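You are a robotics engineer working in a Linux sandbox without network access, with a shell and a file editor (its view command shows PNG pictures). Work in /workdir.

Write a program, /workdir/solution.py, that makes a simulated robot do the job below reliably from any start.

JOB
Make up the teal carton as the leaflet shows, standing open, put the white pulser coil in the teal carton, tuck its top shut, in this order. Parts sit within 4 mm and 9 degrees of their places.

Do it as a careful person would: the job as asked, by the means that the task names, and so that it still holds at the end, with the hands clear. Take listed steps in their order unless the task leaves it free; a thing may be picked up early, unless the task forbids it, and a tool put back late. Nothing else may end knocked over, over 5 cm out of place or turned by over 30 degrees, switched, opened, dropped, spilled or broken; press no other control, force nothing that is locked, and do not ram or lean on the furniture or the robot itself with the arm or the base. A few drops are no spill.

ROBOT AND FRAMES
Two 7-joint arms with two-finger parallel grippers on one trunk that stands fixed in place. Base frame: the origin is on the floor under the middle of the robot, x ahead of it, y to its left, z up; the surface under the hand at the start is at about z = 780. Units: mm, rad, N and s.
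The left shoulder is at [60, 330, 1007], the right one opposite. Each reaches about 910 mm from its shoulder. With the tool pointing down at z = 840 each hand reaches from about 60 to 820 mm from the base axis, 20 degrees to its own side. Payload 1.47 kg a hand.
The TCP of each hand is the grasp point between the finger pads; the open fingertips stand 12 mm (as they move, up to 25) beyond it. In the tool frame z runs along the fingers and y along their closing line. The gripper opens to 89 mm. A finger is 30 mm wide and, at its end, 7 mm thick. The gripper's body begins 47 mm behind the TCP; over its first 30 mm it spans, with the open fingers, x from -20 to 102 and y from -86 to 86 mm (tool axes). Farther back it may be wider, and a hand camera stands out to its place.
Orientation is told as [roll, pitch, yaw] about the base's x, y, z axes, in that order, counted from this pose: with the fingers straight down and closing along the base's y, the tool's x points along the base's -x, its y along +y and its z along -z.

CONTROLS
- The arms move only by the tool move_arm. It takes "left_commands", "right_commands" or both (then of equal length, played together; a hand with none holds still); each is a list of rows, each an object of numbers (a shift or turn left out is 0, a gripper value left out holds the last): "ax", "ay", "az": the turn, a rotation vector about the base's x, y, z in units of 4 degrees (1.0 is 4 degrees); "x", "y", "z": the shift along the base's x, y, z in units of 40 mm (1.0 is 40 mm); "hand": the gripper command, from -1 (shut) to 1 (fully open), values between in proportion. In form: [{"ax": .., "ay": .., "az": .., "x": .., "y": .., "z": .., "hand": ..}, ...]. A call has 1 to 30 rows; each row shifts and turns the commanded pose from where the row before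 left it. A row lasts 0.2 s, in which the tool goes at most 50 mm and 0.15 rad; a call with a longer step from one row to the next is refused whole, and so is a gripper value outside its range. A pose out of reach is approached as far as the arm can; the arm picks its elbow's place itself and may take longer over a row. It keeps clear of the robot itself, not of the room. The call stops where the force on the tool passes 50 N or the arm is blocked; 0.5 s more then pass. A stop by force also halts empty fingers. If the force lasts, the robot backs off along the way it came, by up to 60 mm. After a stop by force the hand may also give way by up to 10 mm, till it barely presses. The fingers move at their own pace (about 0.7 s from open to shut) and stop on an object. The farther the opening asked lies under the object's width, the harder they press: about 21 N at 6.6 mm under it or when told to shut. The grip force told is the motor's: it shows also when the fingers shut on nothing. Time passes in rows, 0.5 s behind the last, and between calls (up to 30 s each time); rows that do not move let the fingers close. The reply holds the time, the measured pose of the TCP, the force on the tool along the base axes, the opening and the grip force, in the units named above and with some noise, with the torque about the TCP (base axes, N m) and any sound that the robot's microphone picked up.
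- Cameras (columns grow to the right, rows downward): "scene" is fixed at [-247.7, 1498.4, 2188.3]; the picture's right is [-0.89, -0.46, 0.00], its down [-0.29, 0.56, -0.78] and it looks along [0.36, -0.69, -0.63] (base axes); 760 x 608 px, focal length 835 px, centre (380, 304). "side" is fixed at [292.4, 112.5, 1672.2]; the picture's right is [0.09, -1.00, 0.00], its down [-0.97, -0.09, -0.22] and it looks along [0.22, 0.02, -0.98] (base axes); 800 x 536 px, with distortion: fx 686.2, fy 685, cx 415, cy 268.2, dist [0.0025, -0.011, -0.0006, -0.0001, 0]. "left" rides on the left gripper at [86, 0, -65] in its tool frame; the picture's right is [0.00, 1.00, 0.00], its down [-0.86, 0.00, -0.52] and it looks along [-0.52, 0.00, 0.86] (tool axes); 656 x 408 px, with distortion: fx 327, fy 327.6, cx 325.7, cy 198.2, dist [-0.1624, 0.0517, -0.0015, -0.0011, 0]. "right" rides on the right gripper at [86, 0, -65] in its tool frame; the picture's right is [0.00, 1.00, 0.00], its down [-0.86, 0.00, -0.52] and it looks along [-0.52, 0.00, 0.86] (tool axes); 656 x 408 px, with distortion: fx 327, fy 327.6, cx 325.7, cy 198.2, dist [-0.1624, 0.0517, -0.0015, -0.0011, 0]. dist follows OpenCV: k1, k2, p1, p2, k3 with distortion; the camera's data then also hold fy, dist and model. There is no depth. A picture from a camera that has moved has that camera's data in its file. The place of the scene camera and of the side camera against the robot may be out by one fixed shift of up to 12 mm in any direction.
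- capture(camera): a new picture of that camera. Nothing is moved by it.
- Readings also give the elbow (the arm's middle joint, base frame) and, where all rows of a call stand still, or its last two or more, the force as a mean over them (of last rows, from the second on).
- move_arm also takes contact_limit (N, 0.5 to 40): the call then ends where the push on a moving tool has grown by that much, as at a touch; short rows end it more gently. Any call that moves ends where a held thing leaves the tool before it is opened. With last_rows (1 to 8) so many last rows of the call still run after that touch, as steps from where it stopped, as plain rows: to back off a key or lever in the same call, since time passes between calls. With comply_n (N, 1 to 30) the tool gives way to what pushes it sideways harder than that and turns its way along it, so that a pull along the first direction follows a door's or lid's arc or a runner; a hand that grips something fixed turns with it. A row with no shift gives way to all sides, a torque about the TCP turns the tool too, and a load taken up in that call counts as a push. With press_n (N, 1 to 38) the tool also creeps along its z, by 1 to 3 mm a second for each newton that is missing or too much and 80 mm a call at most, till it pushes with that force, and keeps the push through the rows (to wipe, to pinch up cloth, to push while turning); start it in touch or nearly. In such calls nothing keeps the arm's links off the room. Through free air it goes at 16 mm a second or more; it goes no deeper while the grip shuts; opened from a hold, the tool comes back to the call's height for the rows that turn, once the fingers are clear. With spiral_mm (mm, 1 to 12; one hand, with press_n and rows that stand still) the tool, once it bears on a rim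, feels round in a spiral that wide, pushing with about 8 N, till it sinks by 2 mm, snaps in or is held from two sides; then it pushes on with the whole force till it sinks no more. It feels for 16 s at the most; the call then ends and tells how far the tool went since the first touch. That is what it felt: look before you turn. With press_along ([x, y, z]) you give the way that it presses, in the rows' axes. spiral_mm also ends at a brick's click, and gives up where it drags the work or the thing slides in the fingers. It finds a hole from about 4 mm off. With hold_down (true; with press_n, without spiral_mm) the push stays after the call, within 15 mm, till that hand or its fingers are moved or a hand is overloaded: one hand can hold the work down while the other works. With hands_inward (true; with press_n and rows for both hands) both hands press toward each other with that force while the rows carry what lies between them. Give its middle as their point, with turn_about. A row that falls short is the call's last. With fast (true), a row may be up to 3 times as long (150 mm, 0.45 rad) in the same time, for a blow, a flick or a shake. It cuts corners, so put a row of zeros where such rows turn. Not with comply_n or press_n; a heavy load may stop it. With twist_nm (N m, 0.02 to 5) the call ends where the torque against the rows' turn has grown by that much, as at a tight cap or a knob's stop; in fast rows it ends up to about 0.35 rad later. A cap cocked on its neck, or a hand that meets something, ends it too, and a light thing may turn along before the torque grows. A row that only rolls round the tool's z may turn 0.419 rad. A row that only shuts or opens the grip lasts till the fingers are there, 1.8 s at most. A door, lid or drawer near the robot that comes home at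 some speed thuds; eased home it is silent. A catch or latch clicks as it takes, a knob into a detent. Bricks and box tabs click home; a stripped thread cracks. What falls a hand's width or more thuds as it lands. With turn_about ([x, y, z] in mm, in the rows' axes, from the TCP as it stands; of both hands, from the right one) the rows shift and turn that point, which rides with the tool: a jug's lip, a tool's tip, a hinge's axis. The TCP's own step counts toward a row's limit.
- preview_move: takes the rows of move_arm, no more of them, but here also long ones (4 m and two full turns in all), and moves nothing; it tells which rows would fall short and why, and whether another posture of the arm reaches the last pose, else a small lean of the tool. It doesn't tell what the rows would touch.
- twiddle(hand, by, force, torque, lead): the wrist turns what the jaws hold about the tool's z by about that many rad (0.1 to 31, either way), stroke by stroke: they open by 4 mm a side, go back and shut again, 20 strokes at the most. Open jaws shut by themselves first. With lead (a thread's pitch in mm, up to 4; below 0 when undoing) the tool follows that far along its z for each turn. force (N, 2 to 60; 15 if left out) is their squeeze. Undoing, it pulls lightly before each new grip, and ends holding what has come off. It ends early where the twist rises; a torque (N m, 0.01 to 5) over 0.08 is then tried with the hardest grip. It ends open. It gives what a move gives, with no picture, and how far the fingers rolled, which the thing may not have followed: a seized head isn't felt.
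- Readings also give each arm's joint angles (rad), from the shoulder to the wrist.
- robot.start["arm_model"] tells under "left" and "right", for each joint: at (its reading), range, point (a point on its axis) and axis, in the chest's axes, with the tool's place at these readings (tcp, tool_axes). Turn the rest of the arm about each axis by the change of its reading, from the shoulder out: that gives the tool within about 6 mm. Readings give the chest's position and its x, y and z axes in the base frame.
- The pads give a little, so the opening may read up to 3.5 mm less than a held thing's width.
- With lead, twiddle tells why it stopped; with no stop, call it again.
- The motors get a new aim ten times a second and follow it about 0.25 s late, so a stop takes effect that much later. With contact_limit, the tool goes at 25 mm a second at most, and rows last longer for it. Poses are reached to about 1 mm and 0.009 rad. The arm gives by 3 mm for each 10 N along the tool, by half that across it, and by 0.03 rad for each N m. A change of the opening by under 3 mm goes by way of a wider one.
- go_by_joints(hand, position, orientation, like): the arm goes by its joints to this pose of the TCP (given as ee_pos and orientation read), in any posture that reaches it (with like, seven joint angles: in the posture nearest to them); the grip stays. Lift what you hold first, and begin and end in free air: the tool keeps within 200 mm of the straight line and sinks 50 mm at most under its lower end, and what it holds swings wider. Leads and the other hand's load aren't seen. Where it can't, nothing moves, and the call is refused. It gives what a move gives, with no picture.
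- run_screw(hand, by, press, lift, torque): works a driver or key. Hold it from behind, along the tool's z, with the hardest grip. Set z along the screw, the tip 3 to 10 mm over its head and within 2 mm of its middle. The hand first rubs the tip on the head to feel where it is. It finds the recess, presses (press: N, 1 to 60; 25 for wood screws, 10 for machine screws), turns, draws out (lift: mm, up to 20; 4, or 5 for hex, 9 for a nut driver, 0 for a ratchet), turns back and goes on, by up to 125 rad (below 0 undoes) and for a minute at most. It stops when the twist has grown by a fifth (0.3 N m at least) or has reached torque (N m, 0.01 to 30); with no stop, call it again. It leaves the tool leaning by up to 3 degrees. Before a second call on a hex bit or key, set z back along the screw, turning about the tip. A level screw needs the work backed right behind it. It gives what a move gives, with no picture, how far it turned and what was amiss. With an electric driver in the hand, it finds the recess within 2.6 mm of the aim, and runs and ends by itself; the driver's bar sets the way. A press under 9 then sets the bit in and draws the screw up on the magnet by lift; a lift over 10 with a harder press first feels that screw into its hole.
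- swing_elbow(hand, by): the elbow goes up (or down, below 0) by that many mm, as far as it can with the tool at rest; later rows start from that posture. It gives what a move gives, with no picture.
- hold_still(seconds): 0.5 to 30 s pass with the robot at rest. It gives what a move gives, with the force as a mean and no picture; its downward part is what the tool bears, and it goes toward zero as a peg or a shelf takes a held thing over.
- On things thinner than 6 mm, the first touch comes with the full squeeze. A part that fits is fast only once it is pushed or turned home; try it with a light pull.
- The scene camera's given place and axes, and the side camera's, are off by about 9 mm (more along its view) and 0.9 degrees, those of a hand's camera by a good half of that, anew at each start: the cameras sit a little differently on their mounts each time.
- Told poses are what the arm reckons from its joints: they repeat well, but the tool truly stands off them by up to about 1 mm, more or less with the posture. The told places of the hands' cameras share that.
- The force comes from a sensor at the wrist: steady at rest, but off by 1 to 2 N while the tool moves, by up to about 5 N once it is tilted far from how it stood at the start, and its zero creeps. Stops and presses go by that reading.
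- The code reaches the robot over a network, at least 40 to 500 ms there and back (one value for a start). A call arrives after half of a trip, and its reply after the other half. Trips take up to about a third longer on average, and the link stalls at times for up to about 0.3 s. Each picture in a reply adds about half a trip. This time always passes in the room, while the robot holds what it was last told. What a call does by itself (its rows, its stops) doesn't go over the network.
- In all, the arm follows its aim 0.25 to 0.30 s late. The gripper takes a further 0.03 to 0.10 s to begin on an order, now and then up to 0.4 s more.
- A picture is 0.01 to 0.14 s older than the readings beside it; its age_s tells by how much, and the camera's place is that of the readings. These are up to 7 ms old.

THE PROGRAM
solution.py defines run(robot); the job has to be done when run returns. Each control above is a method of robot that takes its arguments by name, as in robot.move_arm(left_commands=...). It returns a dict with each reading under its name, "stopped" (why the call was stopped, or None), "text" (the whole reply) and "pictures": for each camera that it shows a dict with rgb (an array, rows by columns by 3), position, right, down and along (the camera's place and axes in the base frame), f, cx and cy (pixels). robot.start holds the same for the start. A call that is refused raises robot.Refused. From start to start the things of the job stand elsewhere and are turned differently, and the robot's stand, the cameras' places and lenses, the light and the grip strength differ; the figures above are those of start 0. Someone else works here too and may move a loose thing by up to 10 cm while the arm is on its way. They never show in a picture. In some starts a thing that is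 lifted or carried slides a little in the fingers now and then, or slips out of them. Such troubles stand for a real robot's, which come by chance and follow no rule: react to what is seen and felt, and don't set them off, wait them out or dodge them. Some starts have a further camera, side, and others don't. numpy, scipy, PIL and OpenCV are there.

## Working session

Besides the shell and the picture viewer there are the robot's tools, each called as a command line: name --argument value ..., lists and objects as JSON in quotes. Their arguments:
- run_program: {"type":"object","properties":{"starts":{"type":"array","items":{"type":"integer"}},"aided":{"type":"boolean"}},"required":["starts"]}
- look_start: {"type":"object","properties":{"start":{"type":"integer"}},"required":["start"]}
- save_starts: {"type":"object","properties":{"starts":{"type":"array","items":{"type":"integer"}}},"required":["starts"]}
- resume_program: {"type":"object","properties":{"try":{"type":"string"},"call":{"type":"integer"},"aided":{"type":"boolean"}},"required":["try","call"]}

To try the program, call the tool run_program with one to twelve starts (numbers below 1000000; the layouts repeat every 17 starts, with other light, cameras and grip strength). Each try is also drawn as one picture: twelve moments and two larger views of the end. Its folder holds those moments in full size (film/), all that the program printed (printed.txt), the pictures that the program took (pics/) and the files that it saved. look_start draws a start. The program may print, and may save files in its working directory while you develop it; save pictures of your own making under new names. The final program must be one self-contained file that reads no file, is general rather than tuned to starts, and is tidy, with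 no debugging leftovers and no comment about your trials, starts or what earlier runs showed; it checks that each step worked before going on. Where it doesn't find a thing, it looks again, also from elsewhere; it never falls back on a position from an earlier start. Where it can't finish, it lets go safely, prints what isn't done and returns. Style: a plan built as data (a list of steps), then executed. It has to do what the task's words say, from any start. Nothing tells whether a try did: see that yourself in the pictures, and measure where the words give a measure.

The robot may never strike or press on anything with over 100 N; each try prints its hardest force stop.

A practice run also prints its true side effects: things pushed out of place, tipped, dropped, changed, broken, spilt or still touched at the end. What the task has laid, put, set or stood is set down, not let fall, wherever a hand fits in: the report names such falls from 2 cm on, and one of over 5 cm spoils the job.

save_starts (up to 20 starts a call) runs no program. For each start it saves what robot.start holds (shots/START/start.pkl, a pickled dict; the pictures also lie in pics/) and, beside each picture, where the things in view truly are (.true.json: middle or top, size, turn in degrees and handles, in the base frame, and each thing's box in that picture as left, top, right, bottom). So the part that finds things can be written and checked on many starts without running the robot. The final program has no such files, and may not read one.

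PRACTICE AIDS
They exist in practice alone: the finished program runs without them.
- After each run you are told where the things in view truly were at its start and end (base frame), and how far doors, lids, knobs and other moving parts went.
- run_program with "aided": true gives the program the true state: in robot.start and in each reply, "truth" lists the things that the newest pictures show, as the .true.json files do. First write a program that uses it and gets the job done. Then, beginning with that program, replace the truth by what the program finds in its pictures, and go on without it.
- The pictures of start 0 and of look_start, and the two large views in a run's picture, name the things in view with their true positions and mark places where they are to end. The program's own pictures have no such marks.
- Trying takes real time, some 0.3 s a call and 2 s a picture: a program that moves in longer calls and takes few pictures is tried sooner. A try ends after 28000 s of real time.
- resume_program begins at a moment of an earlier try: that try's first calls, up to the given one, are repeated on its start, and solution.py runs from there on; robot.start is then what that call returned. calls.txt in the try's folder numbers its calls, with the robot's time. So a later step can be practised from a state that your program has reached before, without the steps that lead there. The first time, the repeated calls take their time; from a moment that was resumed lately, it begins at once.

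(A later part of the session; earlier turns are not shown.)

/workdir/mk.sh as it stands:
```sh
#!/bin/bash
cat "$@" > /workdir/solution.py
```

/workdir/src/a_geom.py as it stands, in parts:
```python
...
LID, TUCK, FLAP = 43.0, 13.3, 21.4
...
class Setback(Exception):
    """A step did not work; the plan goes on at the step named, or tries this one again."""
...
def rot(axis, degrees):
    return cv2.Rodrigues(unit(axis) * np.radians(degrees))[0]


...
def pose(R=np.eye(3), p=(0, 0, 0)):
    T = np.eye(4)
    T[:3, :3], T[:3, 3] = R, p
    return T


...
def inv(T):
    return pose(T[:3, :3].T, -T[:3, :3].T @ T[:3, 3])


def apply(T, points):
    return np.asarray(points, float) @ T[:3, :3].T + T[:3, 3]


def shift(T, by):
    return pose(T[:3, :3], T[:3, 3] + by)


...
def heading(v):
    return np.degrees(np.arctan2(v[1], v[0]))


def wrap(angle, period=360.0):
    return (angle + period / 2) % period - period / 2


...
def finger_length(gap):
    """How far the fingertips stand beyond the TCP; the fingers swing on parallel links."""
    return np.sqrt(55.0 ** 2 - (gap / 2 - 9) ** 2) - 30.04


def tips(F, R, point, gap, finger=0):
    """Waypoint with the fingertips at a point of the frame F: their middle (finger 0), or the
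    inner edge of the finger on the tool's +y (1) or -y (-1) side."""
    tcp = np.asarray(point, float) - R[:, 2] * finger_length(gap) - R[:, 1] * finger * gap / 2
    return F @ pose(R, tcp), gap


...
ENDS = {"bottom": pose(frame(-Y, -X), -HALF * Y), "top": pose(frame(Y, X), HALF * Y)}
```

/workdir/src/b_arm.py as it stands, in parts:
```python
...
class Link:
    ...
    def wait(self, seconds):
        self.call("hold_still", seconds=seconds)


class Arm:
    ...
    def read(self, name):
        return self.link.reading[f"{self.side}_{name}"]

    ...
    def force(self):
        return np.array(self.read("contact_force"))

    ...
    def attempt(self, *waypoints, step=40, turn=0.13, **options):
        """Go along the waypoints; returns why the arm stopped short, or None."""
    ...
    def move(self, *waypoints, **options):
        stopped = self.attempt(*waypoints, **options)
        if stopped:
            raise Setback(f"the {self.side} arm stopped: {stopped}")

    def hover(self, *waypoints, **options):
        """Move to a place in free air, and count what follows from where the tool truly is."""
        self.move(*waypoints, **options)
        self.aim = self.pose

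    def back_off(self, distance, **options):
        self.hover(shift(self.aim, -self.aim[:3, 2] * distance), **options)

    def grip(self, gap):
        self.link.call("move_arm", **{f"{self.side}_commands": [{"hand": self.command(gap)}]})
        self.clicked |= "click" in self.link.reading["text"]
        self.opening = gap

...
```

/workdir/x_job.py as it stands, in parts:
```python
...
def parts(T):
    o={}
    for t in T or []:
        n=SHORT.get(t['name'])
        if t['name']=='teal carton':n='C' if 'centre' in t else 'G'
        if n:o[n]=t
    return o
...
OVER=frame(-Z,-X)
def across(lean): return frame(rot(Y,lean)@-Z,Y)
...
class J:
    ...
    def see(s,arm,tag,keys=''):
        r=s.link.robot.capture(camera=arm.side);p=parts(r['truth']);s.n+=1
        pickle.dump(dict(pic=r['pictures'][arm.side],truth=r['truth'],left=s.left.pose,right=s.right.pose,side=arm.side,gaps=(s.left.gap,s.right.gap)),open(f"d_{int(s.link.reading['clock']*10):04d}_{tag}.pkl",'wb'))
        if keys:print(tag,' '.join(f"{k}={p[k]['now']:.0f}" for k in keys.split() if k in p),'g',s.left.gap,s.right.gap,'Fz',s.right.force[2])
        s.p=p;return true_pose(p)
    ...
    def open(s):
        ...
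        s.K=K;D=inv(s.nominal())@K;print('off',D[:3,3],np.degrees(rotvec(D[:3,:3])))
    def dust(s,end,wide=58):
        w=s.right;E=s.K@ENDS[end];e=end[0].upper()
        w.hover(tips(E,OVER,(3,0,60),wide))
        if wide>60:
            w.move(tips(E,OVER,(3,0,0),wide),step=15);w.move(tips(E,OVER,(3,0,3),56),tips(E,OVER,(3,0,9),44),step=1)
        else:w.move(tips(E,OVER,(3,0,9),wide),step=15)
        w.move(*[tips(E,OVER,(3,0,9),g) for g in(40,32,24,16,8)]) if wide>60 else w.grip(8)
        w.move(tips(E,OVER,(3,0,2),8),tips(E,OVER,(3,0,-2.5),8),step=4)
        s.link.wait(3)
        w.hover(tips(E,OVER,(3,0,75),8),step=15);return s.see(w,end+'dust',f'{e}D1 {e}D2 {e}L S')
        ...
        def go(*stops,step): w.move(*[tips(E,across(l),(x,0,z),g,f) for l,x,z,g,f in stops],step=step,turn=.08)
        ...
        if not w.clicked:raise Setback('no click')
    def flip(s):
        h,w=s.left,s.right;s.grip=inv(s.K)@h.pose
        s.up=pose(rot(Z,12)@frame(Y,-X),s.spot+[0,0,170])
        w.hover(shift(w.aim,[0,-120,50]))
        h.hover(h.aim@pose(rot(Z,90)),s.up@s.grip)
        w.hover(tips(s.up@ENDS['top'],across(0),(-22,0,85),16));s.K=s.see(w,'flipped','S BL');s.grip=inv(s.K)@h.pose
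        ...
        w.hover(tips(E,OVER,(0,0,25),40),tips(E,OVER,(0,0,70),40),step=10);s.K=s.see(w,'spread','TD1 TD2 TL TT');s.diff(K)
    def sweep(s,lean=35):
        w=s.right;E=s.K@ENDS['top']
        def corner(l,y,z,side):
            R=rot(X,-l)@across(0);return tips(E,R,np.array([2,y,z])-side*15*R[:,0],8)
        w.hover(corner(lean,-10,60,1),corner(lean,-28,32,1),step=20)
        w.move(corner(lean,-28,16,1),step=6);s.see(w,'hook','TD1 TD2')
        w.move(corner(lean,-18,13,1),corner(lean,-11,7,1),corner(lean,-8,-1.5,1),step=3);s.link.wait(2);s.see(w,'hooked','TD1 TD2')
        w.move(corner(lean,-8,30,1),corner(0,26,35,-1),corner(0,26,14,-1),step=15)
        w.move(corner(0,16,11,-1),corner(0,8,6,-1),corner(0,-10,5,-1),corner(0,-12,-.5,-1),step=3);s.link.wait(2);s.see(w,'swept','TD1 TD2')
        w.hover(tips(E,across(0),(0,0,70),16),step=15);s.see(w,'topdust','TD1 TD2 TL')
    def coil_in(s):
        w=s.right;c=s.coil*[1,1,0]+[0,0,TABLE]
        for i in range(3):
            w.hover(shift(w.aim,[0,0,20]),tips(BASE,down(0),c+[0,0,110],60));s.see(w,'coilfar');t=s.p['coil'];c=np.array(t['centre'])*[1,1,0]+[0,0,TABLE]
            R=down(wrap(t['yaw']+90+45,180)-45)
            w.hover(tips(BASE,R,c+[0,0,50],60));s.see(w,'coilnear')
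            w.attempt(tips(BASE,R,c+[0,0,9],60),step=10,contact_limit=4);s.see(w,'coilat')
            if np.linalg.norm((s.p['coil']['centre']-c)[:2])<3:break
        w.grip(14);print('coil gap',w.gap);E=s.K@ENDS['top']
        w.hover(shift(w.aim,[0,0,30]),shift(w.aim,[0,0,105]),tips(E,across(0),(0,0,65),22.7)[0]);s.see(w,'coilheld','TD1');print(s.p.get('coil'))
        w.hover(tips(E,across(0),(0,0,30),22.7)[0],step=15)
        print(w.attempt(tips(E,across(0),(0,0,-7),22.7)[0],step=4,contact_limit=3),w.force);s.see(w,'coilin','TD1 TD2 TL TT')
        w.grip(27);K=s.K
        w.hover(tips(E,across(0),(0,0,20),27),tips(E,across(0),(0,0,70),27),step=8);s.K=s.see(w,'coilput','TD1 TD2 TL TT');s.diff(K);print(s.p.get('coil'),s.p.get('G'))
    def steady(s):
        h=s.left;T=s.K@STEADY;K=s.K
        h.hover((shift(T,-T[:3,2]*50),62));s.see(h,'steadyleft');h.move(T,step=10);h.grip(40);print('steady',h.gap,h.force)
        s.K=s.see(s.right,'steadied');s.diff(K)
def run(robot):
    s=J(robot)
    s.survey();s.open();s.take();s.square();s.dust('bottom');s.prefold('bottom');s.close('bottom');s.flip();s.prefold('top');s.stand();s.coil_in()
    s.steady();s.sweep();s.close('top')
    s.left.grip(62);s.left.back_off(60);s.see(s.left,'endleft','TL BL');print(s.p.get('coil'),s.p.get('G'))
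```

```bash
cd /workdir
python3 - <<'E'
s=open('x_job.py').read()
a=s.index("    def dust(s,end");b=s.index("    def flip(s)")
s=s[:a]+'''    def go(s,*stops,step):
        s.right.move(*[tips(s.E,across(l),(x,0,z),g,f) for l,x,z,g,f in stops],step=step,turn=.08)
    def feel(s,end):
        w=s.right;s.E=E0=s.K@ENDS[end]
        def touch(x,z):
            st=w.attempt(tips(s.E,across(10),(x,0,z),24,1),step=.5,contact_limit=3)
            p=apply(inv(s.E)@w.pose,(0,w.gap/2,finger_length(w.gap)));print('feel',p.round(2),w.force,w.gap,bool(st));return p
        s.go((10,14,60,24,1),(10,18.5,25,24,1),step=25);w.grip(24);w.aim=w.pose
        s.go((10,18.5,3.5,24,1),step=10);z=touch(18.5,-4)[2]-.6
        s.E=s.E@pose(p=(0,0,z))
        s.go((10,18.5,3,24,1),(10,10.5,3,24,1),(10,10.5,-3,24,1),step=5);x=touch(19,-3)[0]-14
        s.go((10,10.5,-3,24,1),step=5);touch(19,-3)
        s.E=s.E@pose(p=(x,0,0))
        s.go((10,10,-3,24,1),(10,10,60,24,1),step=15)
    def dust(s,end):
        w=s.right;E=s.E;e=end[0].upper()
        w.hover(tips(E,OVER,(3,0,60),58))
        w.move(tips(E,OVER,(3,0,9),58),step=15);w.grip(8)
        w.move(tips(E,OVER,(3,0,2),8),tips(E,OVER,(3,0,-.3),8),step=4)
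        s.link.wait(2)
        w.hover(tips(E,OVER,(3,0,75),8),step=15);return s.see(w,end+'dust',f'{e}D1 {e}D2 {e}L {e}T S')
    def prefold(s,end):
        w=s.right;s.E=E=s.K@ENDS[end];e=end[0].upper();hinge=np.array([-22,0,.5])
        w.hover(tips(E,across(0),(-22,0,75),16))
        w.move(tips(E,across(0),hinge+45*Z,16),step=10);w.grip(6.5)
        path=[]
        for lid,lean,aside,back in((-12,8,6,2),(-25,15,6,2),(-38,22,6,2),(-50,27,5,2),(-61,30,3,2)):
            R=across(lean);path.append(tips(E,R,hinge+rot(Y,lid)@Z*LID-R@[0,aside,back],6.5,-1))
        w.move(*path,step=5);w.grip(16)
        w.back_off(50,step=8);s.see(w,end+'prefold',f'{e}L {e}T')
        if end=='top':
            s.go((22,-8,60,6.5,-1),(22,-12,20,6.5,-1),step=20)
            s.go((22,-28,12,6.5,-1),(10,-38,6,6.5,-1),(-4,-43,-.5,6.5,-1),step=4);s.link.wait(2);s.see(w,'lidback','TL TT')
            s.go((10,-38,6,6.5,-1),(22,-22,16,6.5,-1),(10,-10,65,6.5,-1),step=10);s.see(w,'lidrest','TL TT')
    def close(s,end):
        w=s.right;e=end[0].upper();go=s.go
        go((6,14,60,86,1),step=25);w.grip(86);w.aim=w.pose;go((6,14,3,86,1),step=8);go((15,14,3,30.5,1),step=3);s.see(w,end+'over',f'{e}L {e}T')
        go((13,-4,22,30.5,-1),(11,-1,16.5,30.5,-1),(10,0,13,30.5,-1),(10,24,9,24,1),step=4);w.grip(24);s.see(w,end+'V',f'{e}L {e}T S')
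        w.clicked=False;log=''
        for x in np.arange(22.4,18,-.4):
            x+=(24-w.gap)/2
            go((10,x,6,24,1),step=2);go((10,x,.9,24,1),step=1.5);F=w.force[2]
            p=parts(s.link.robot.capture(camera='right')['truth']);log+=f" {x:.1f}:{p[e+'L']['now']:.0f}/{p[e+'T']['now'] if e+'T' in p else 0:.0f}/{F}"
            if F<1.2:break
            go((10,x,6,24,1),step=3)
        go((10,25,1.5,24,1),(3,6,4,24,-1),(0,8,1.5,24,-1),step=2)
        print(log,w.gap,w.clicked,w.force)
        go((0,8,75,24,-1),step=15);s.see(w,end+'shut',f'{e}L {e}T S {e}D2')
        if not w.clicked or s.p[e+'T']['now']<80:raise Setback('no click')
'''+s[b:]
a=s.index("    def sweep(s");b=s.index("    def coil_in(s)")
s=s[:a]+'''    def sweep(s,lean=35):
        w=s.right;E=s.E
        def corner(l,y,z,side):
            R=rot(X,-l)@across(0);return tips(E,R,np.array([2,y,z])-side*15*R[:,0],8)
        w.hover(corner(0,28,45,-1),step=20);w.move(corner(0,28,14,-1),step=10)
        w.move(corner(0,16,11,-1),corner(0,8,6,-1),corner(0,3,0,-1),step=3);s.link.wait(1)
        w.move(corner(0,3,35,-1),corner(lean,-28,32,1),step=20)
        w.move(corner(lean,-28,16,1),step=6)
        w.move(corner(lean,-18,13,1),corner(lean,-11,7,1),corner(lean,-8,-1.5,1),step=3);s.link.wait(2)
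        w.hover(corner(lean,-8,30,1),tips(E,across(0),(0,0,70),16),step=15);s.see(w,'topdust','TD1 TD2 TL')
'''+s[b:]
s=s.replace("s.dust('bottom');s.prefold('bottom');","s.prefold('bottom');s.feel('bottom');s.dust('bottom');").replace("s.steady();s.sweep();","s.steady();s.feel('top');s.sweep();")
s=s.replace("print(s.p.get('coil'),s.p.get('G'))","s.coilrep()").replace(";print(s.p.get('coil'))","")
s=s.replace("    def steady(s):","""    def coilrep(s):
        c=s.p.get('coil')
        if c:print('  coil in K',apply(inv(s.K),c['centre']),wrap(c['yaw']-heading(s.K[:3,0]),180).round(),c['tilt'])
    def steady(s):""")
open('x_job.py','w').write(s)
E
./mk.sh src/a_geom.py src/b_arm.py x_job.py
```

```text
(no output)
```

run_program --starts '[2,9]' --aided true

```text
start 2: the program crashed; ended at 139 s after 84 calls; force stops 0; side effects: teal carton is still touched; teal carton  back is still touched; picture: runs/039_start2/film.png
truly, at the start (base frame, mm): white pulser coil middle [539.0, -125.0, 790.0], turned 17.0 degrees; teal carton top [524.0, 102.0, 819.0], turned 158.0 degrees; top lid middle [508.0, 179.0, 802.0], turned to 0.0 degrees (shut 90.0, open 0.0); top tuck middle [518.0, 204.0, 802.0], turned to 0.0 degrees (shut 90.0, open 0.0); carton panel middle [491.0, 137.0, 802.0], turned to 6.0 degrees (shut 0.0, open 90.0); side panel middle [491.0, 137.0, 799.0], turned to 6.0 degrees (shut 0.0, open 90.0); bottom label-side dust flap middle [478.0, 108.0, 799.0], turned to -0.0 degrees (shut 90.0, open 0.0); top far-side dust flap middle [543.0, 151.0, 800.0], turned to 0.0 degrees (shut 90.0, open 0.0); back box flap middle [565.0, -244.0, 915.0], turned to -18.0 degrees (shut 90.0, open -18.0); carton panel middle [532.0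, 121.0, 800.0], turned to 6.0 degrees (shut 0.0, open 90.0); blank rest middle [514.0, 128.0, 789.0], turned -112.0 degrees; left box flap middle [456.0, -330.0, 912.0], turned to -18.0 degrees (shut 90.0, open -18.0); bottom far-side dust flap middle [521.0, 91.0, 799.0], turned to 0.0 degrees (shut 90.0, open 0.0); bottom lid middle [515.0, 80.0, 796.0], turned to -0.0 degrees (shut 90.0, open 0.0); bottom tuck middle [505.0, 54.0, 796.0], turned to -0.0 degrees (shut 90.0, open 0.0); sealed carton middle [495.0, -283.0, 850.0], turned 0.0 degrees
truly, at the end (base frame, mm): teal carton middle [541.0, 14.0, 949.0], turned -78.0 degrees; white pulser coil middle [539.0, -125.0, 790.0], turned 17.0 degrees; teal carton top [519.0, 9.0, 970.0], turned -78.0 degrees; carton panel middle [514.0, 31.0, 949.0], turned to 89.7 degrees (shut 0.0, open 90.0); bottom far-side dust flap middle [518.0, 21.0, 973.0], turned to 82.1 degrees (shut 90.0, open 0.0); carton panel middle [497.0, 4.0, 950.0], turned to 89.6 degrees (shut 0.0, open 90.0); top far-side dust flap middle [513.0, 31.0, 917.0], turned to 0.0 degrees (shut 90.0, open 0.0); bottom label-side dust flap middle [520.0, -2.0, 969.0], turned to 100.0 degrees (shut 90.0, open 0.0); side panel middle [524.0, -13.0, 949.0], turned to 89.7 degrees (shut 0.0, open 90.0); bottom lid middle [525.0, 11.0, 987.0], turned to 47.4 degrees (shut 90.0, open 0.0); top label-side dust flap middle [525.0, -13.0, 917.0], turned to -0.0 degrees (shut 90.0, open 0.0); top lid middle [497.0, 4.0, 905.0], turned to 0.2 degrees (shut 90.0, open 0.0); bottom tuck middle [504.0, 6.0, 998.0], turned to 77.8 degrees (shut 90.0, open 0.0); top tuck middle [497.0, 4.0, 877.0], turned to 0.0 degrees (shut 90.0, open 0.0); blank rest middle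 [515.0, 128.0, 789.0], turned -112.0 degrees; carton leaflet middle [735.0, -29.0, 913.0], turned -90.0 degrees
truly, parts that move: top lid turns from 90 (shut) to 0 (open) degrees: 0 at the start, 0 to 0.2 on the way, 0.2 at the end; top tuck turns from 90 (shut) to 0 (open) degrees: 0 at the start, 0 to 0 on the way, 0 at the end; carton panel turns from 0 (shut) to 90 (open) degrees: 6 at the start, 6 to 6 on the way, 6 at the end; side panel turns from 0 (shut) to 90 (open) degrees: 6 at the start, 6 to 133.7 on the way, 89.7 at the end; bottom label-side dust flap turns from 90 (shut) to 0 (open) degrees: -0 at the start, -0 to 100 on the way, 100 at the end; top far-side dust flap turns from 90 (shut) to 0 (open) degrees: 0 at the start, 0 to 0 on the way, 0 at the end; back box flap turns from 90 (shut) to -18 (open) degrees: -18 at the start, -18 to -18 on the way, -18 at the end; carton panel turns from 0 (shut) to 90 (open) degrees: 6 at the start, 6 to 6 on the way, 6 at the end
spot [520.  10. 780.] 9.978849197994926
tube S=87 g 75.6 88.8 Fz 0.2
lifted S=89 g 45.6 88.8 Fz 0.3
station0 S=89 g 45.6 59.7 Fz 0.3
off [-0.6  0.2 -0.8] [ 0.1  0.  -0.2]
squared S=90 g 45.6 58.1 Fz -0.7
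off [-0.6  1.  -0.2] [ 0.   0.1 -0.3]
bottomprefold BL=-32 BT=76 g 45.6 15.9 Fz 0.0
feel [17.8 -0.2  0.6] [0.1 0.4 1. ] 24.0 True
feel [17.7  0.1 -3.5] [ 1.6 -0.1 -0.1] 24.0 True
feel [18.4 -0.1 -3. ] [ 2.2  0.3 -0.7] 24.0 True
bottomdust BD1=50 BD2=91 BL=-30 BT=76 S=90 g 45.6 7.6 Fz -0.1
bottomover BL=44 BT=76 g 45.6 30.5 Fz -0.4
bottomV BL=65 BT=76 S=90 g 45.6 23.5 Fz 0.2
 22.6:80/78/0.7 24.0 False [3.1 0.4 3.1]
bottomshut BL=48 BT=78 S=90 BD2=100 g 45.6 23.5 Fz -0.1
Traceback (most recent call last):
  File "solution.py", line 417, in run
    s.survey();s.open();s.take();s.square();s.prefold('bottom');s.feel('bottom');s.dust('bottom');s.close('bottom');s.flip();s.prefold('top');s.stand();s.coil_in()
                                                                                                  ~~~~~~~^^^^^^^^^^
  File "solution.py", line 363, in close
    if not w.clicked or s.p[e+'T']['now']<80:raise Setback('no click')
                                             ^^^^^^^^^^^^^^^^^^^^^^^^^
<run_path>.Setback: no click

start 9: the program crashed; ended at 151 s after 84 calls; force stops 0; side effects: teal carton is still touched; teal carton  back is still touched; picture: runs/039_start9/film.png
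truly, at the start (base frame, mm): white pulser coil middle [530.0, 56.0, 790.0], turned 94.0 degrees; teal carton top [571.0, 212.0, 819.0], turned 171.0 degrees; back box flap middle [565.0, -194.0, 915.0], turned to -18.0 degrees (shut 90.0, open -18.0); top tuck middle [542.0, 311.0, 802.0], turned to 0.0 degrees (shut 90.0, open 0.0); top lid middle [538.0, 283.0, 802.0], turned to 0.0 degrees (shut 90.0, open 0.0); carton panel middle [531.0, 239.0, 802.0], turned to 6.0 degrees (shut 0.0, open 90.0); side panel middle [531.0, 239.0, 799.0], turned to 6.0 degrees (shut 0.0, open 90.0); top far-side dust flap middle [578.0, 265.0, 800.0], turned to 0.0 degrees (shut 90.0, open 0.0); carton panel middle [574.0, 233.0, 800.0], turned to 6.0 degrees (shut 0.0, open 90.0); bottom label-side dust flap middle [524.0, 208.0, 799.0], turned to -0.0 degrees (shut 90.0, open 0.0); left box flap middle [456.0, -280.0, 912.0], turned to -18.0 degrees (shut 90.0, open -18.0); sealed carton middle [495.0, -233.0, 850.0], turned 0.0 degrees; blank rest middle [555.0, 236.0, 789.0], turned -99.0 degrees; sealed carton middle [542.0, -233.0, 850.0], turned 0.0 degrees; bottom far-side dust flap middle [570.0, 200.0, 799.0], turned to 0.0 degrees (shut 90.0, open 0.0); bottom lid middle [567.0, 189.0, 796.0], turned to -0.0 degrees (shut 90.0, open 0.0)
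truly, at the end (base frame, mm): teal carton middle [502.0, 114.0, 950.0], turned -78.0 degrees; white pulser coil middle [530.0, 56.0, 790.0], turned 94.0 degrees; teal carton top [480.0, 109.0, 970.0], turned -78.0 degrees; carton panel middle [475.0, 131.0, 950.0], turned to 89.9 degrees (shut 0.0, open 90.0); bottom far-side dust flap middle [479.0, 121.0, 973.0], turned to 82.1 degrees (shut 90.0, open 0.0); carton panel middle [458.0, 105.0, 950.0], turned to 89.9 degrees (shut 0.0, open 90.0); top far-side dust flap middle [474.0, 131.0, 917.0], turned to 0.0 degrees (shut 90.0, open 0.0); bottom label-side dust flap middle [481.0, 98.0, 970.0], turned to 100.0 degrees (shut 90.0, open 0.0); side panel middle [484.0, 87.0, 950.0], turned to 89.9 degrees (shut 0.0, open 90.0); bottom lid middle [485.0, 111.0, 987.0], turned to 48.1 degrees (shut 90.0, open 0.0); top label-side dust flap middle [486.0, 88.0, 917.0], turned to -0.0 degrees (shut 90.0, open 0.0); top lid middle [458.0, 105.0, 905.0], turned to 0.3 degrees (shut 90.0, open 0.0); bottom tuck middle [465.0, 106.0, 997.0], turned to 78.9 degrees (shut 90.0, open 0.0); top tuck middle [458.0, 104.0, 878.0], turned to 0.1 degrees (shut 90.0, open 0.0); blank rest middle [556.0, 235.0, 789.0], turned -99.0 degrees; carton leaflet middle [744.0, 62.0, 913.0], turned -92.0 degrees
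truly, parts that move: back box flap turns from 90 (shut) to -18 (open) degrees: -18 at the start, -18 to -18 on the way, -18 at the end; top tuck turns from 90 (shut) to 0 (open) degrees: 0 at the start, 0 to 0.1 on the way, 0.1 at the end; top lid turns from 90 (shut) to 0 (open) degrees: 0 at the start, 0 to 0.3 on the way, 0.3 at the end; carton panel turns from 0 (shut) to 90 (open) degrees: 6 at the start, 6 to 6 on the way, 6 at the end; side panel turns from 0 (shut) to 90 (open) degrees: 6 at the start, 5.9 to 134.5 on the way, 89.9 at the end; top far-side dust flap turns from 90 (shut) to 0 (open) degrees: 0 at the start, 0 to 0 on the way, 0 at the end; carton panel turns from 0 (shut) to 90 (open) degrees: 6 at the start, 6 to 6 on the way, 6 at the end; bottom label-side dust flap turns from 90 (shut) to 0 (open) degrees: -0 at the start, -0 to 100 on the way, 100 at the end
spot [480. 110. 780.] -17.618808255852294
tube S=90 g 75.6 88.8 Fz 0.2
lifted S=90 g 45.5 88.8 Fz 0.0
station0 S=90 g 45.5 59.7 Fz 0.1
off [-0.2  1.  -1.1] [-0.3  0.  -0. ]
squared S=90 g 45.5 58.1 Fz -0.4
off [-0.1 -0.   0.1] [-0.3 -0.1  0. ]
bottomprefold BL=-26 BT=58 g 45.5 15.8 Fz 0.0
feel [18.6 -1.2 -0.4] [0.5 0.2 1.1] 24.1 True
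feel [17.3  1.2 -3.4] [2.3 0.2 0.3] 24.1 True
feel [18.1 -0.7 -3.3] [2.4 0.4 0. ] 24.1 True
bottomdust BD1=53 BD2=95 BL=-28 BT=58 S=90 g 45.5 7.3 Fz -0.3
bottomover BL=46 BT=58 g 45.5 30.4 Fz 0.0
bottomV BL=65 BT=65 S=90 g 45.5 24.4 Fz -0.1
 22.2:80/79/0.6 24.8 False [3.1 0.9 3.9]
bottomshut BL=48 BT=79 S=90 BD2=100 g 45.5 24.4 Fz -0.5
Traceback (most recent call last):
  File "solution.py", line 417, in run
    s.survey();s.open();s.take();s.square();s.prefold('bottom');s.feel('bottom');s.dust('bottom');s.close('bottom');s.flip();s.prefold('top');s.stand();s.coil_in()
                                                                                                  ~~~~~~~^^^^^^^^^^
  File "solution.py", line 363, in close
    if not w.clicked or s.p[e+'T']['now']<80:raise Setback('no click')
                                             ^^^^^^^^^^^^^^^^^^^^^^^^^
<run_path>.Setback: no click
```

```bash
cd /workdir && ls runs/039_start9 | grep prefold; grep -n capture runs/039_start9/calls.txt | tail -9 | tr '\n' ';'
cat > exp.py <<'E'
def run(robot):
    s=J(robot);w=s.right;s.K=s.see(w,'x');s.E=s.K@ENDS['bottom']
    def prof(tag,pts,y=0):
        o=''
        for x,z in pts:
            w.move(tips(s.E,across(10),(x,y,z),24,1),step=2);s.link.wait(.5)
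            p=apply(inv(s.E)@w.pose,(0,w.gap/2,finger_length(w.gap)));F=s.E[:3,:3].T@w.force
            o+=f" {x:.1f},{z:.1f}>{p[0]:.1f},{p[2]:.1f}:{F[0]:.1f},{F[2]:.1f}"
            if np.linalg.norm(F)>5:break
        print(tag,w.gap,o)
    s.go((10,14,60,24,1),(10,18.5,25,24,1),step=25);w.grip(24);w.aim=w.pose
    s.go((10,18.5,4,24,1),step=10)
    prof('z',[(18.5,z) for z in np.arange(2.5,-4,-.5)])
    s.go((10,18.5,3,24,1),(10,10.5,3,24,1),(10,10.5,-3,24,1),step=5)
    prof('in',[(x,-3) for x in np.arange(12.5,21,.6)])
    s.go((10,10.5,-3,24,1),(10,10.5,4,24,1),(10,26,4,24,1),step=5)
    prof('out',[(x,-2) for x in np.arange(25,17,-.6)])
    s.go((10,26,-2,24,1),(10,26,40,24,1),step=5)
E
./mk.sh src/a_geom.py src/b_arm.py x_job.py exp.py
```

```text
d_0918_bottomprefold.pkl
36:36 63.6 s capture;38:38 67.0 s capture;47:47 79.2 s capture;54:54 92.0 s capture;70:70 126.8 s capture;75:75 139.1 s capture;78:78 143.4 s capture;81:81 146.5 s capture;84:84 150.5 s capture;
```

resume_program --try "039_start9" --call 53 --aided true

```text
start 9: the program ran to its end; ended at 199 s after 91 calls; force stops 0; side effects: teal carton is still touched; teal carton  back is still touched; picture: runs/040_start9/film.png
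truly, at the start (base frame, mm): white pulser coil middle [530.0, 56.0, 790.0], turned 94.0 degrees; teal carton top [571.0, 212.0, 819.0], turned 171.0 degrees; back box flap middle [565.0, -194.0, 915.0], turned to -18.0 degrees (shut 90.0, open -18.0); top tuck middle [542.0, 311.0, 802.0], turned to 0.0 degrees (shut 90.0, open 0.0); top lid middle [538.0, 283.0, 802.0], turned to 0.0 degrees (shut 90.0, open 0.0); carton panel middle [531.0, 239.0, 802.0], turned to 6.0 degrees (shut 0.0, open 90.0); side panel middle [531.0, 239.0, 799.0], turned to 6.0 degrees (shut 0.0, open 90.0); top far-side dust flap middle [578.0, 265.0, 800.0], turned to 0.0 degrees (shut 90.0, open 0.0); carton panel middle [574.0, 233.0, 800.0], turned to 6.0 degrees (shut 0.0, open 90.0); bottom label-side dust flap middle [524.0, 208.0, 799.0], turned to -0.0 degrees (shut 90.0, open 0.0); left box flap middle [456.0, -280.0, 912.0], turned to -18.0 degrees (shut 90.0, open -18.0); sealed carton middle [495.0, -233.0, 850.0], turned 0.0 degrees; blank rest middle [555.0, 236.0, 789.0], turned -99.0 degrees; sealed carton middle [542.0, -233.0, 850.0], turned 0.0 degrees; bottom far-side dust flap middle [570.0, 200.0, 799.0], turned to 0.0 degrees (shut 90.0, open 0.0); bottom lid middle [567.0, 189.0, 796.0], turned to -0.0 degrees (shut 90.0, open 0.0)
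truly, at the end (base frame, mm): teal carton middle [503.0, 114.0, 950.0], turned -78.0 degrees; white pulser coil middle [530.0, 56.0, 790.0], turned 94.0 degrees; teal carton top [481.0, 110.0, 971.0], turned -78.0 degrees; carton panel middle [476.0, 131.0, 950.0], turned to 89.9 degrees (shut 0.0, open 90.0); carton panel middle [459.0, 105.0, 950.0], turned to 89.9 degrees (shut 0.0, open 90.0); top far-side dust flap middle [475.0, 131.0, 918.0], turned to 0.0 degrees (shut 90.0, open 0.0); bottom far-side dust flap middle [477.0, 131.0, 982.0], turned to 2.0 degrees (shut 90.0, open 0.0); side panel middle [485.0, 88.0, 950.0], turned to 89.9 degrees (shut 0.0, open 90.0); top label-side dust flap middle [486.0, 88.0, 918.0], turned to -0.0 degrees (shut 90.0, open 0.0); top lid middle [459.0, 105.0, 905.0], turned to 0.3 degrees (shut 90.0, open 0.0); bottom label-side dust flap middle [484.0, 88.0, 982.0], turned to 0.4 degrees (shut 90.0, open 0.0); bottom lid middle [513.0, 116.0, 992.0], turned to -28.4 degrees (shut 90.0, open 0.0); bottom tuck middle [519.0, 118.0, 1016.0], turned to 57.7 degrees (shut 90.0, open 0.0); top tuck middle [459.0, 105.0, 878.0], turned to 0.1 degrees (shut 90.0, open 0.0); blank rest middle [556.0, 235.0, 789.0], turned -99.0 degrees; carton leaflet middle [744.0, 62.0, 913.0], turned -92.0 degrees
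truly, parts that move: back box flap turns from 90 (shut) to -18 (open) degrees: -18 at the start, -18 to -18 on the way, -18 at the end; top tuck turns from 90 (shut) to 0 (open) degrees: 0 at the start, 0 to 0.1 on the way, 0.1 at the end; top lid turns from 90 (shut) to 0 (open) degrees: 0 at the start, 0 to 0.3 on the way, 0.3 at the end; carton panel turns from 0 (shut) to 90 (open) degrees: 6 at the start, 6 to 6 on the way, 6 at the end; side panel turns from 0 (shut) to 90 (open) degrees: 6 at the start, 5.9 to 134.5 on the way, 89.9 at the end; top far-side dust flap turns from 90 (shut) to 0 (open) degrees: 0 at the start, 0 to 0 on the way, 0 at the end; carton panel turns from 0 (shut) to 90 (open) degrees: 6 at the start, 6 to 6 on the way, 6 at the end; bottom label-side dust flap turns from 90 (shut) to 0 (open) degrees: -0 at the start, -0 to 0.4 on the way, 0.4 at the end
z 24.1  18.5,2.5>18.9,2.3:-0.5,0.0 18.5,2.0>18.9,2.2:-0.5,0.0 18.5,1.5>18.9,1.4:-0.5,0.1 18.5,1.0>18.9,1.4:-0.5,0.1 18.5,0.5>19.0,0.7:-0.7,1.0 18.5,0.0>19.1,0.1:-0.9,1.5 18.5,-0.5>19.1,0.1:-0.8,1.5 18.5,-1.0>19.1,-0.2:-0.8,2.4 18.5,-1.5>19.1,-0.3:-0.8,2.7 18.5,-2.0>19.1,-0.7:-0.5,3.6 18.5,-2.5>19.1,-0.8:-0.4,4.0 18.5,-3.0>19.1,-0.8:-0.4,4.0 18.5,-3.5>18.9,-1.0:0.1,4.9
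in 24.1  12.5,-3.0>12.9,-3.4:-0.7,-0.2 13.1,-3.0>12.9,-3.4:-0.6,-0.2 13.7,-3.0>14.3,-3.3:-0.6,-0.2 14.3,-3.0>14.3,-3.3:-0.6,-0.1 14.9,-3.0>15.0,-3.2:-2.0,-0.1 15.5,-3.0>15.6,-3.4:-2.5,-0.0 16.1,-3.0>16.4,-3.6:-2.7,-0.5 16.7,-3.0>16.4,-3.6:-2.6,-0.6 17.3,-3.0>17.4,-3.9:-3.0,-0.7 17.9,-3.0>17.4,-3.9:-2.9,-0.8 18.5,-3.0>18.4,-3.6:-3.4,-1.5 19.1,-3.0>19.0,-4.1:-3.4,-1.3 19.7,-3.0>19.0,-4.1:-3.4,-1.3 20.3,-3.0>19.6,-3.6:-3.7,-1.8 20.9,-3.0>20.2,-4.0:-3.7,-1.6
out 24.8  25.0,-2.0>25.4,-2.3:-0.5,-0.0 24.4,-2.0>25.4,-2.4:-0.6,-0.1 23.8,-2.0>24.7,-2.3:-0.7,-0.1 23.2,-2.0>24.0,-2.4:-0.4,-0.0 22.6,-2.0>23.4,-2.4:-0.4,-0.0 22.0,-2.0>23.3,-2.4:-0.4,0.1 21.4,-2.0>22.4,-2.3:1.1,0.3 20.8,-2.0>22.4,-2.3:1.3,0.2 20.2,-2.0>21.7,-2.4:2.1,0.4 19.6,-2.0>21.7,-2.4:2.0,0.4 19.0,-2.0>21.6,-2.5:2.5,0.6 18.4,-2.0>20.9,-2.5:3.3,0.7 17.8,-2.0>20.7,-2.6:3.7,0.9 17.2,-2.0>20.6,-2.6:3.8,1.0
```

```bash
cd /workdir
python3 - <<'E'
s=open('x_job.py').read()
a=s.index("    def feel(s,end)");b=s.index("    def dust(s,end)")
s=s[:a]+'''    def edge(s):
        w=s.right;return apply(inv(s.E)@w.pose,(0,w.gap/2,finger_length(w.gap)))
    def settle(s,x,z,within=.3):
        w=s.right
        for i in range(5):
            w.hover(tips(s.E,across(10),(x,0,z),w.gap,1)[0],step=4);e=s.edge()-(x,0,z)
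            if abs(e[0])<within and abs(e[2])<2*within:break
        return i
    def feel(s,end):
        w=s.right;s.E=s.K@ENDS[end]
        def touch(start,way,stiff):
            s.settle(*start,.5);F0=w.force;d=s.E[:3,:3]@way
            for i in range(12):
                w.move(shift(w.aim,d*1.0),step=2);F=(F0-w.force)@d
                if F>1.3:break
            s.link.wait(.5);F=(F0-w.force)@d
            p=s.edge()-np.array(way)*F/stiff;print('feel',i,p.round(2),round(F,2));return p
        s.go((10,14,60,24,1),(10,20,25,24,1),step=25);w.grip(24);w.aim=w.pose
        s.E=s.E@pose(p=(0,0,touch((20,3.5),-Z,2.1)[2]-.6))
        s.go((10,20,3,24,1),(10,26,3,24,1),step=5)
        s.E=s.E@pose(p=(touch((26,-1.8),-X,1.7)[0]-23,0,0))
        s.go((10,26,-1.8,24,1),(10,26,10,24,1),(10,14,60,24,1),step=15)
'''+s[b:]
a=s.index("        go((13,-4,22,30.5,-1)");b=s.index("        print(log,w.gap")
s=s[:a]+'''        go((13,-4,22,30.5,-1),(10,23.5,17,24,1),step=4);w.grip(24);s.see(w,end+'V',f'{e}L {e}T S')
        w.clicked=False;log=''
        for x in np.arange(21.6,18,-.45):
            n=s.settle(x,17);F0=w.force[2]
            w.move(shift(w.aim,s.E[:3,2]*(1.6-s.edge()[2])),step=2.5);F=w.force[2]-F0
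            p=parts(s.link.robot.capture(camera='right')['truth']);log+=f" {x:.1f}({n}){s.edge()[[0,2]]}:{p[e+'L']['now']:.0f}/{p[e+'T']['now'] if e+'T' in p else 0:.0f}/{F:.1f}"
            if F<1.3:break
            w.move(shift(w.aim,s.E[:3,2]*15),step=8)
        go((10,25,2,24,1),(3,5,4,24,-1),(0,6,1,24,-1),step=2)
'''+s[b:]
open('x_job.py','w').write(s)
E
./mk.sh src/a_geom.py src/b_arm.py x_job.py
```

```text
(no output)
```

run_program --starts '[1,9]' --aided true

```text
start 1: the program crashed; ended at 132 s after 95 calls; force stops 0; side effects: teal carton is still touched; teal carton  back is still touched; teal carton  base lid is still touched; picture: runs/041_start1/film.png
truly, at the start (base frame, mm): white pulser coil middle [534.0, -44.0, 790.0], turned 138.0 degrees; teal carton top [547.0, 56.0, 819.0], turned -180.0 degrees; top tuck middle [503.0, 149.0, 802.0], turned to 0.0 degrees (shut 90.0, open 0.0); top lid middle [503.0, 121.0, 802.0], turned to 0.0 degrees (shut 90.0, open 0.0); carton panel middle [503.0, 76.0, 802.0], turned to 6.0 degrees (shut 0.0, open 90.0); side panel middle [503.0, 76.0, 799.0], turned to 6.0 degrees (shut 0.0, open 90.0); bottom label-side dust flap middle [502.0, 44.0, 799.0], turned to -0.0 degrees (shut 90.0, open 0.0); top far-side dust flap middle [546.0, 109.0, 800.0], turned to 0.0 degrees (shut 90.0, open 0.0); carton panel middle [547.0, 77.0, 800.0], turned to 6.0 degrees (shut 0.0, open 90.0); blank rest middle [528.0, 77.0, 789.0], turned -90.0 degrees; back box flap middle [565.0, -344.0, 915.0], turned to -18.0 degrees (shut 90.0, open -18.0); bottom far-side dust flap middle [549.0, 44.0, 799.0], turned to 0.0 degrees (shut 90.0, open 0.0); bottom lid middle [547.0, 32.0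, 796.0], turned to -0.0 degrees (shut 90.0, open 0.0); bottom tuck middle [548.0, 5.0, 796.0], turned to -0.0 degrees (shut 90.0, open 0.0); left box flap middle [456.0, -430.0, 912.0], turned to -18.0 degrees (shut 90.0, open -18.0); sealed carton middle [495.0, -383.0, 850.0], turned 0.0 degrees
truly, at the end (base frame, mm): teal carton middle [502.0, -96.0, 950.0], turned -78.0 degrees; white pulser coil middle [534.0, -44.0, 790.0], turned 138.0 degrees; teal carton top [480.0, -101.0, 971.0], turned -78.0 degrees; carton panel middle [475.0, -79.0, 951.0], turned to 90.1 degrees (shut 0.0, open 90.0); bottom tuck middle [466.0, -104.0, 1001.0], turned to 71.9 degrees (shut 90.0, open 0.0); bottom far-side dust flap middle [479.0, -89.0, 974.0], turned to 81.0 degrees (shut 90.0, open 0.0); top far-side dust flap middle [474.0, -79.0, 918.0], turned to 0.0 degrees (shut 90.0, open 0.0); carton panel middle [458.0, -105.0, 951.0], turned to 90.1 degrees (shut 0.0, open 90.0); bottom lid middle [487.0, -99.0, 989.0], turned to 44.8 degrees (shut 90.0, open 0.0); bottom label-side dust flap middle [481.0, -112.0, 971.0], turned to 99.8 degrees (shut 90.0, open 0.0); side panel middle [485.0, -123.0, 951.0], turned to 90.1 degrees (shut 0.0, open 90.0); top label-side dust flap middle [486.0, -122.0, 918.0], turned to -0.0 degrees (shut 90.0, open 0.0); top lid middle [458.0, -105.0, 906.0], turned to 0.2 degrees (shut 90.0, open 0.0); top tuck middle [458.0, -105.0, 878.0], turned to 0.0 degrees (shut 90.0, open 0.0); carton leaflet middle [733.0, -79.0, 913.0], turned -88.0 degrees; back box flap middle [565.0, -344.0, 915.0], turned to -18.0 degrees (shut 90.0, open -18.0)
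truly, parts that move: top tuck turns from 90 (shut) to 0 (open) degrees: 0 at the start, 0 to 0 on the way, 0 at the end; top lid turns from 90 (shut) to 0 (open) degrees: 0 at the start, 0 to 0.2 on the way, 0.2 at the end; carton panel turns from 0 (shut) to 90 (open) degrees: 6 at the start, 6 to 6 on the way, 6 at the end; side panel turns from 0 (shut) to 90 (open) degrees: 6 at the start, 6 to 132.4 on the way, 90.1 at the end; bottom label-side dust flap turns from 90 (shut) to 0 (open) degrees: -0 at the start, -0 to 99.8 on the way, 99.8 at the end; top far-side dust flap turns from 90 (shut) to 0 (open) degrees: 0 at the start, 0 to 0 on the way, 0 at the end; carton panel turns from 0 (shut) to 90 (open) degrees: 6 at the start, 6 to 6 on the way, 6 at the end; back box flap turns from 90 (shut) to -18 (open) degrees: -18 at the start, -18 to -18 on the way, -18 at the end
spot [ 480. -100.  780.] -14.283405442283339
tube S=92 g 76.3 88.7 Fz 0.0
lifted S=90 g 45.5 88.7 Fz 0.0
station0 S=90 g 45.5 59.9 Fz 0.4
off [-0.5  1.1 -0.1] [-0.1 -0.1  0. ]
squared S=90 g 45.5 58.0 Fz 0.0
off [-0.7  0.1 -0.3] [-0.1  0.2 -0. ]
bottomprefold BL=-29 BT=70 g 45.5 15.7 Fz 0.4
feel 3 [20.6 -0.3  2.2] 2.4
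feel 5 [23.  -0.1 -2.2] 2.98
bottomdust BD1=49 BD2=89 BL=-29 BT=70 S=90 g 45.5 8.5 Fz 0.0
bottomover BL=31 BT=70 g 45.5 30.4 Fz 0.3
bottomV BL=46 BT=70 S=90 g 45.5 23.6 Fz 0.4
Traceback (most recent call last):
  File "solution.py", line 427, in run
    s.survey();s.open();s.take();s.square();s.prefold('bottom');s.feel('bottom');s.dust('bottom');s.close('bottom');s.flip();s.prefold('top');s.stand();s.coil_in()
                                                                                                  ~~~~~~~^^^^^^^^^^
  File "solution.py", line 369, in close
    w.move(shift(w.aim,s.E[:3,2]*15),step=8)
    ~~~~~~^^^^^^^^^^^^^^^^^^^^^^^^^^^^^^^^^^
  File "solution.py", line 197, in move
    raise Setback(f"the {self.side} arm stopped: {stopped}")
<run_path>.Setback: the right arm stopped: stopped in row 2 (right hand): the held thing left the tool; the commanded pose is now the measured one

start 9: the program crashed; ended at 151 s after 94 calls; force stops 0; side effects: teal carton is still touched; teal carton  back is still touched; teal carton  base lid is still touched; picture: runs/041_start9/film.png
truly, at the start (base frame, mm): white pulser coil middle [530.0, 56.0, 790.0], turned 94.0 degrees; teal carton top [571.0, 212.0, 819.0], turned 171.0 degrees; back box flap middle [565.0, -194.0, 915.0], turned to -18.0 degrees (shut 90.0, open -18.0); top tuck middle [542.0, 311.0, 802.0], turned to 0.0 degrees (shut 90.0, open 0.0); top lid middle [538.0, 283.0, 802.0], turned to 0.0 degrees (shut 90.0, open 0.0); carton panel middle [531.0, 239.0, 802.0], turned to 6.0 degrees (shut 0.0, open 90.0); side panel middle [531.0, 239.0, 799.0], turned to 6.0 degrees (shut 0.0, open 90.0); top far-side dust flap middle [578.0, 265.0, 800.0], turned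 to 0.0 degrees (shut 90.0, open 0.0); carton panel middle [574.0, 233.0, 800.0], turned to 6.0 degrees (shut 0.0, open 90.0); bottom label-side dust flap middle [524.0, 208.0, 799.0], turned to -0.0 degrees (shut 90.0, open 0.0); left box flap middle [456.0, -280.0, 912.0], turned to -18.0 degrees (shut 90.0, open -18.0); sealed carton middle [495.0, -233.0, 850.0], turned 0.0 degrees; blank rest middle [555.0, 236.0, 789.0], turned -99.0 degrees; sealed carton middle [542.0, -233.0, 850.0], turned 0.0 degrees; bottom far-side dust flap middle [570.0, 200.0, 799.0], turned to 0.0 degrees (shut 90.0, open 0.0); bottom lid middle [567.0, 189.0, 796.0], turned to -0.0 degrees (shut 90.0, open 0.0)
truly, at the end (base frame, mm): teal carton middle [503.0, 114.0, 950.0], turned -78.0 degrees; white pulser coil middle [530.0, 56.0, 790.0], turned 94.0 degrees; teal carton top [481.0, 110.0, 971.0], turned -78.0 degrees; carton panel middle [476.0, 132.0, 950.0], turned to 90.1 degrees (shut 0.0, open 90.0); bottom tuck middle [470.0, 108.0, 1006.0], turned to 62.0 degrees (shut 90.0, open 0.0); bottom far-side dust flap middle [479.0, 121.0, 974.0], turned to 78.5 degrees (shut 90.0, open 0.0); carton panel middle [459.0, 105.0, 950.0], turned to 90.0 degrees (shut 0.0, open 90.0); top far-side dust flap middle [475.0, 131.0, 918.0], turned to 0.0 degrees (shut 90.0, open 0.0); bottom lid middle [489.0, 111.0, 990.0], turned to 37.1 degrees (shut 90.0, open 0.0); bottom label-side dust flap middle [482.0, 98.0, 970.0], turned to 100.0 degrees (shut 90.0, open 0.0); side panel middle [485.0, 88.0, 950.0], turned to 90.1 degrees (shut 0.0, open 90.0); top label-side dust flap middle [486.0, 88.0, 918.0], turned to -0.0 degrees (shut 90.0, open 0.0); top lid middle [459.0,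 105.0, 906.0], turned to 0.1 degrees (shut 90.0, open 0.0); top tuck middle [459.0, 105.0, 878.0], turned to 0.0 degrees (shut 90.0, open 0.0); blank rest middle [556.0, 236.0, 789.0], turned -99.0 degrees; carton leaflet middle [744.0, 62.0, 913.0], turned -92.0 degrees
truly, parts that move: back box flap turns from 90 (shut) to -18 (open) degrees: -18 at the start, -18 to -18 on the way, -18 at the end; top tuck turns from 90 (shut) to 0 (open) degrees: 0 at the start, 0 to 0 on the way, 0 at the end; top lid turns from 90 (shut) to 0 (open) degrees: 0 at the start, 0 to 0.2 on the way, 0.1 at the end; carton panel turns from 0 (shut) to 90 (open) degrees: 6 at the start, 6 to 6 on the way, 6 at the end; side panel turns from 0 (shut) to 90 (open) degrees: 6 at the start, 6 to 133.8 on the way, 90.1 at the end; top far-side dust flap turns from 90 (shut) to 0 (open) degrees: 0 at the start, 0 to 0 on the way, 0 at the end; carton panel turns from 0 (shut) to 90 (open) degrees: 6 at the start, 6 to 6 on the way, 6 at the end; bottom label-side dust flap turns from 90 (shut) to 0 (open) degrees: -0 at the start, -0 to 100 on the way, 100 at the end
spot [480. 110. 780.] -17.618808255852294
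tube S=104 g 75.9 88.8 Fz 0.1
lifted S=90 g 45.5 88.8 Fz 0.1
station0 S=90 g 45.5 59.7 Fz 0.5
off [ 0.2 -0.2  0.3] [-0.1 -0.1  0. ]
squared S=90 g 45.5 58.1 Fz -0.1
off [ 0.1 -0.3 -0.1] [-0.1 -0.1  0. ]
bottomprefold BL=-28 BT=60 g 45.5 15.5 Fz 0.0
feel 4 [20.2 -0.2  1. ] 2.3
feel 6 [20.1 -0.2 -0.7] 1.29
bottomdust BD1=51 BD2=93 BL=-28 BT=60 S=90 g 45.5 7.9 Fz 0.0
bottomover BL=23 BT=60 g 45.5 30.4 Fz -0.2
bottomV BL=42 BT=60 S=90 g 45.5 24.4 Fz -0.1
Traceback (most recent call last):
  File "solution.py", line 427, in run
    s.survey();s.open();s.take();s.square();s.prefold('bottom');s.feel('bottom');s.dust('bottom');s.close('bottom');s.flip();s.prefold('top');s.stand();s.coil_in()
                                                                                                  ~~~~~~~^^^^^^^^^^
  File "solution.py", line 369, in close
    w.move(shift(w.aim,s.E[:3,2]*15),step=8)
    ~~~~~~^^^^^^^^^^^^^^^^^^^^^^^^^^^^^^^^^^
  File "solution.py", line 197, in move
    raise Setback(f"the {self.side} arm stopped: {stopped}")
<run_path>.Setback: the right arm stopped: stopped in row 2 (right hand): the held thing left the tool; the commanded pose is now the measured one
```

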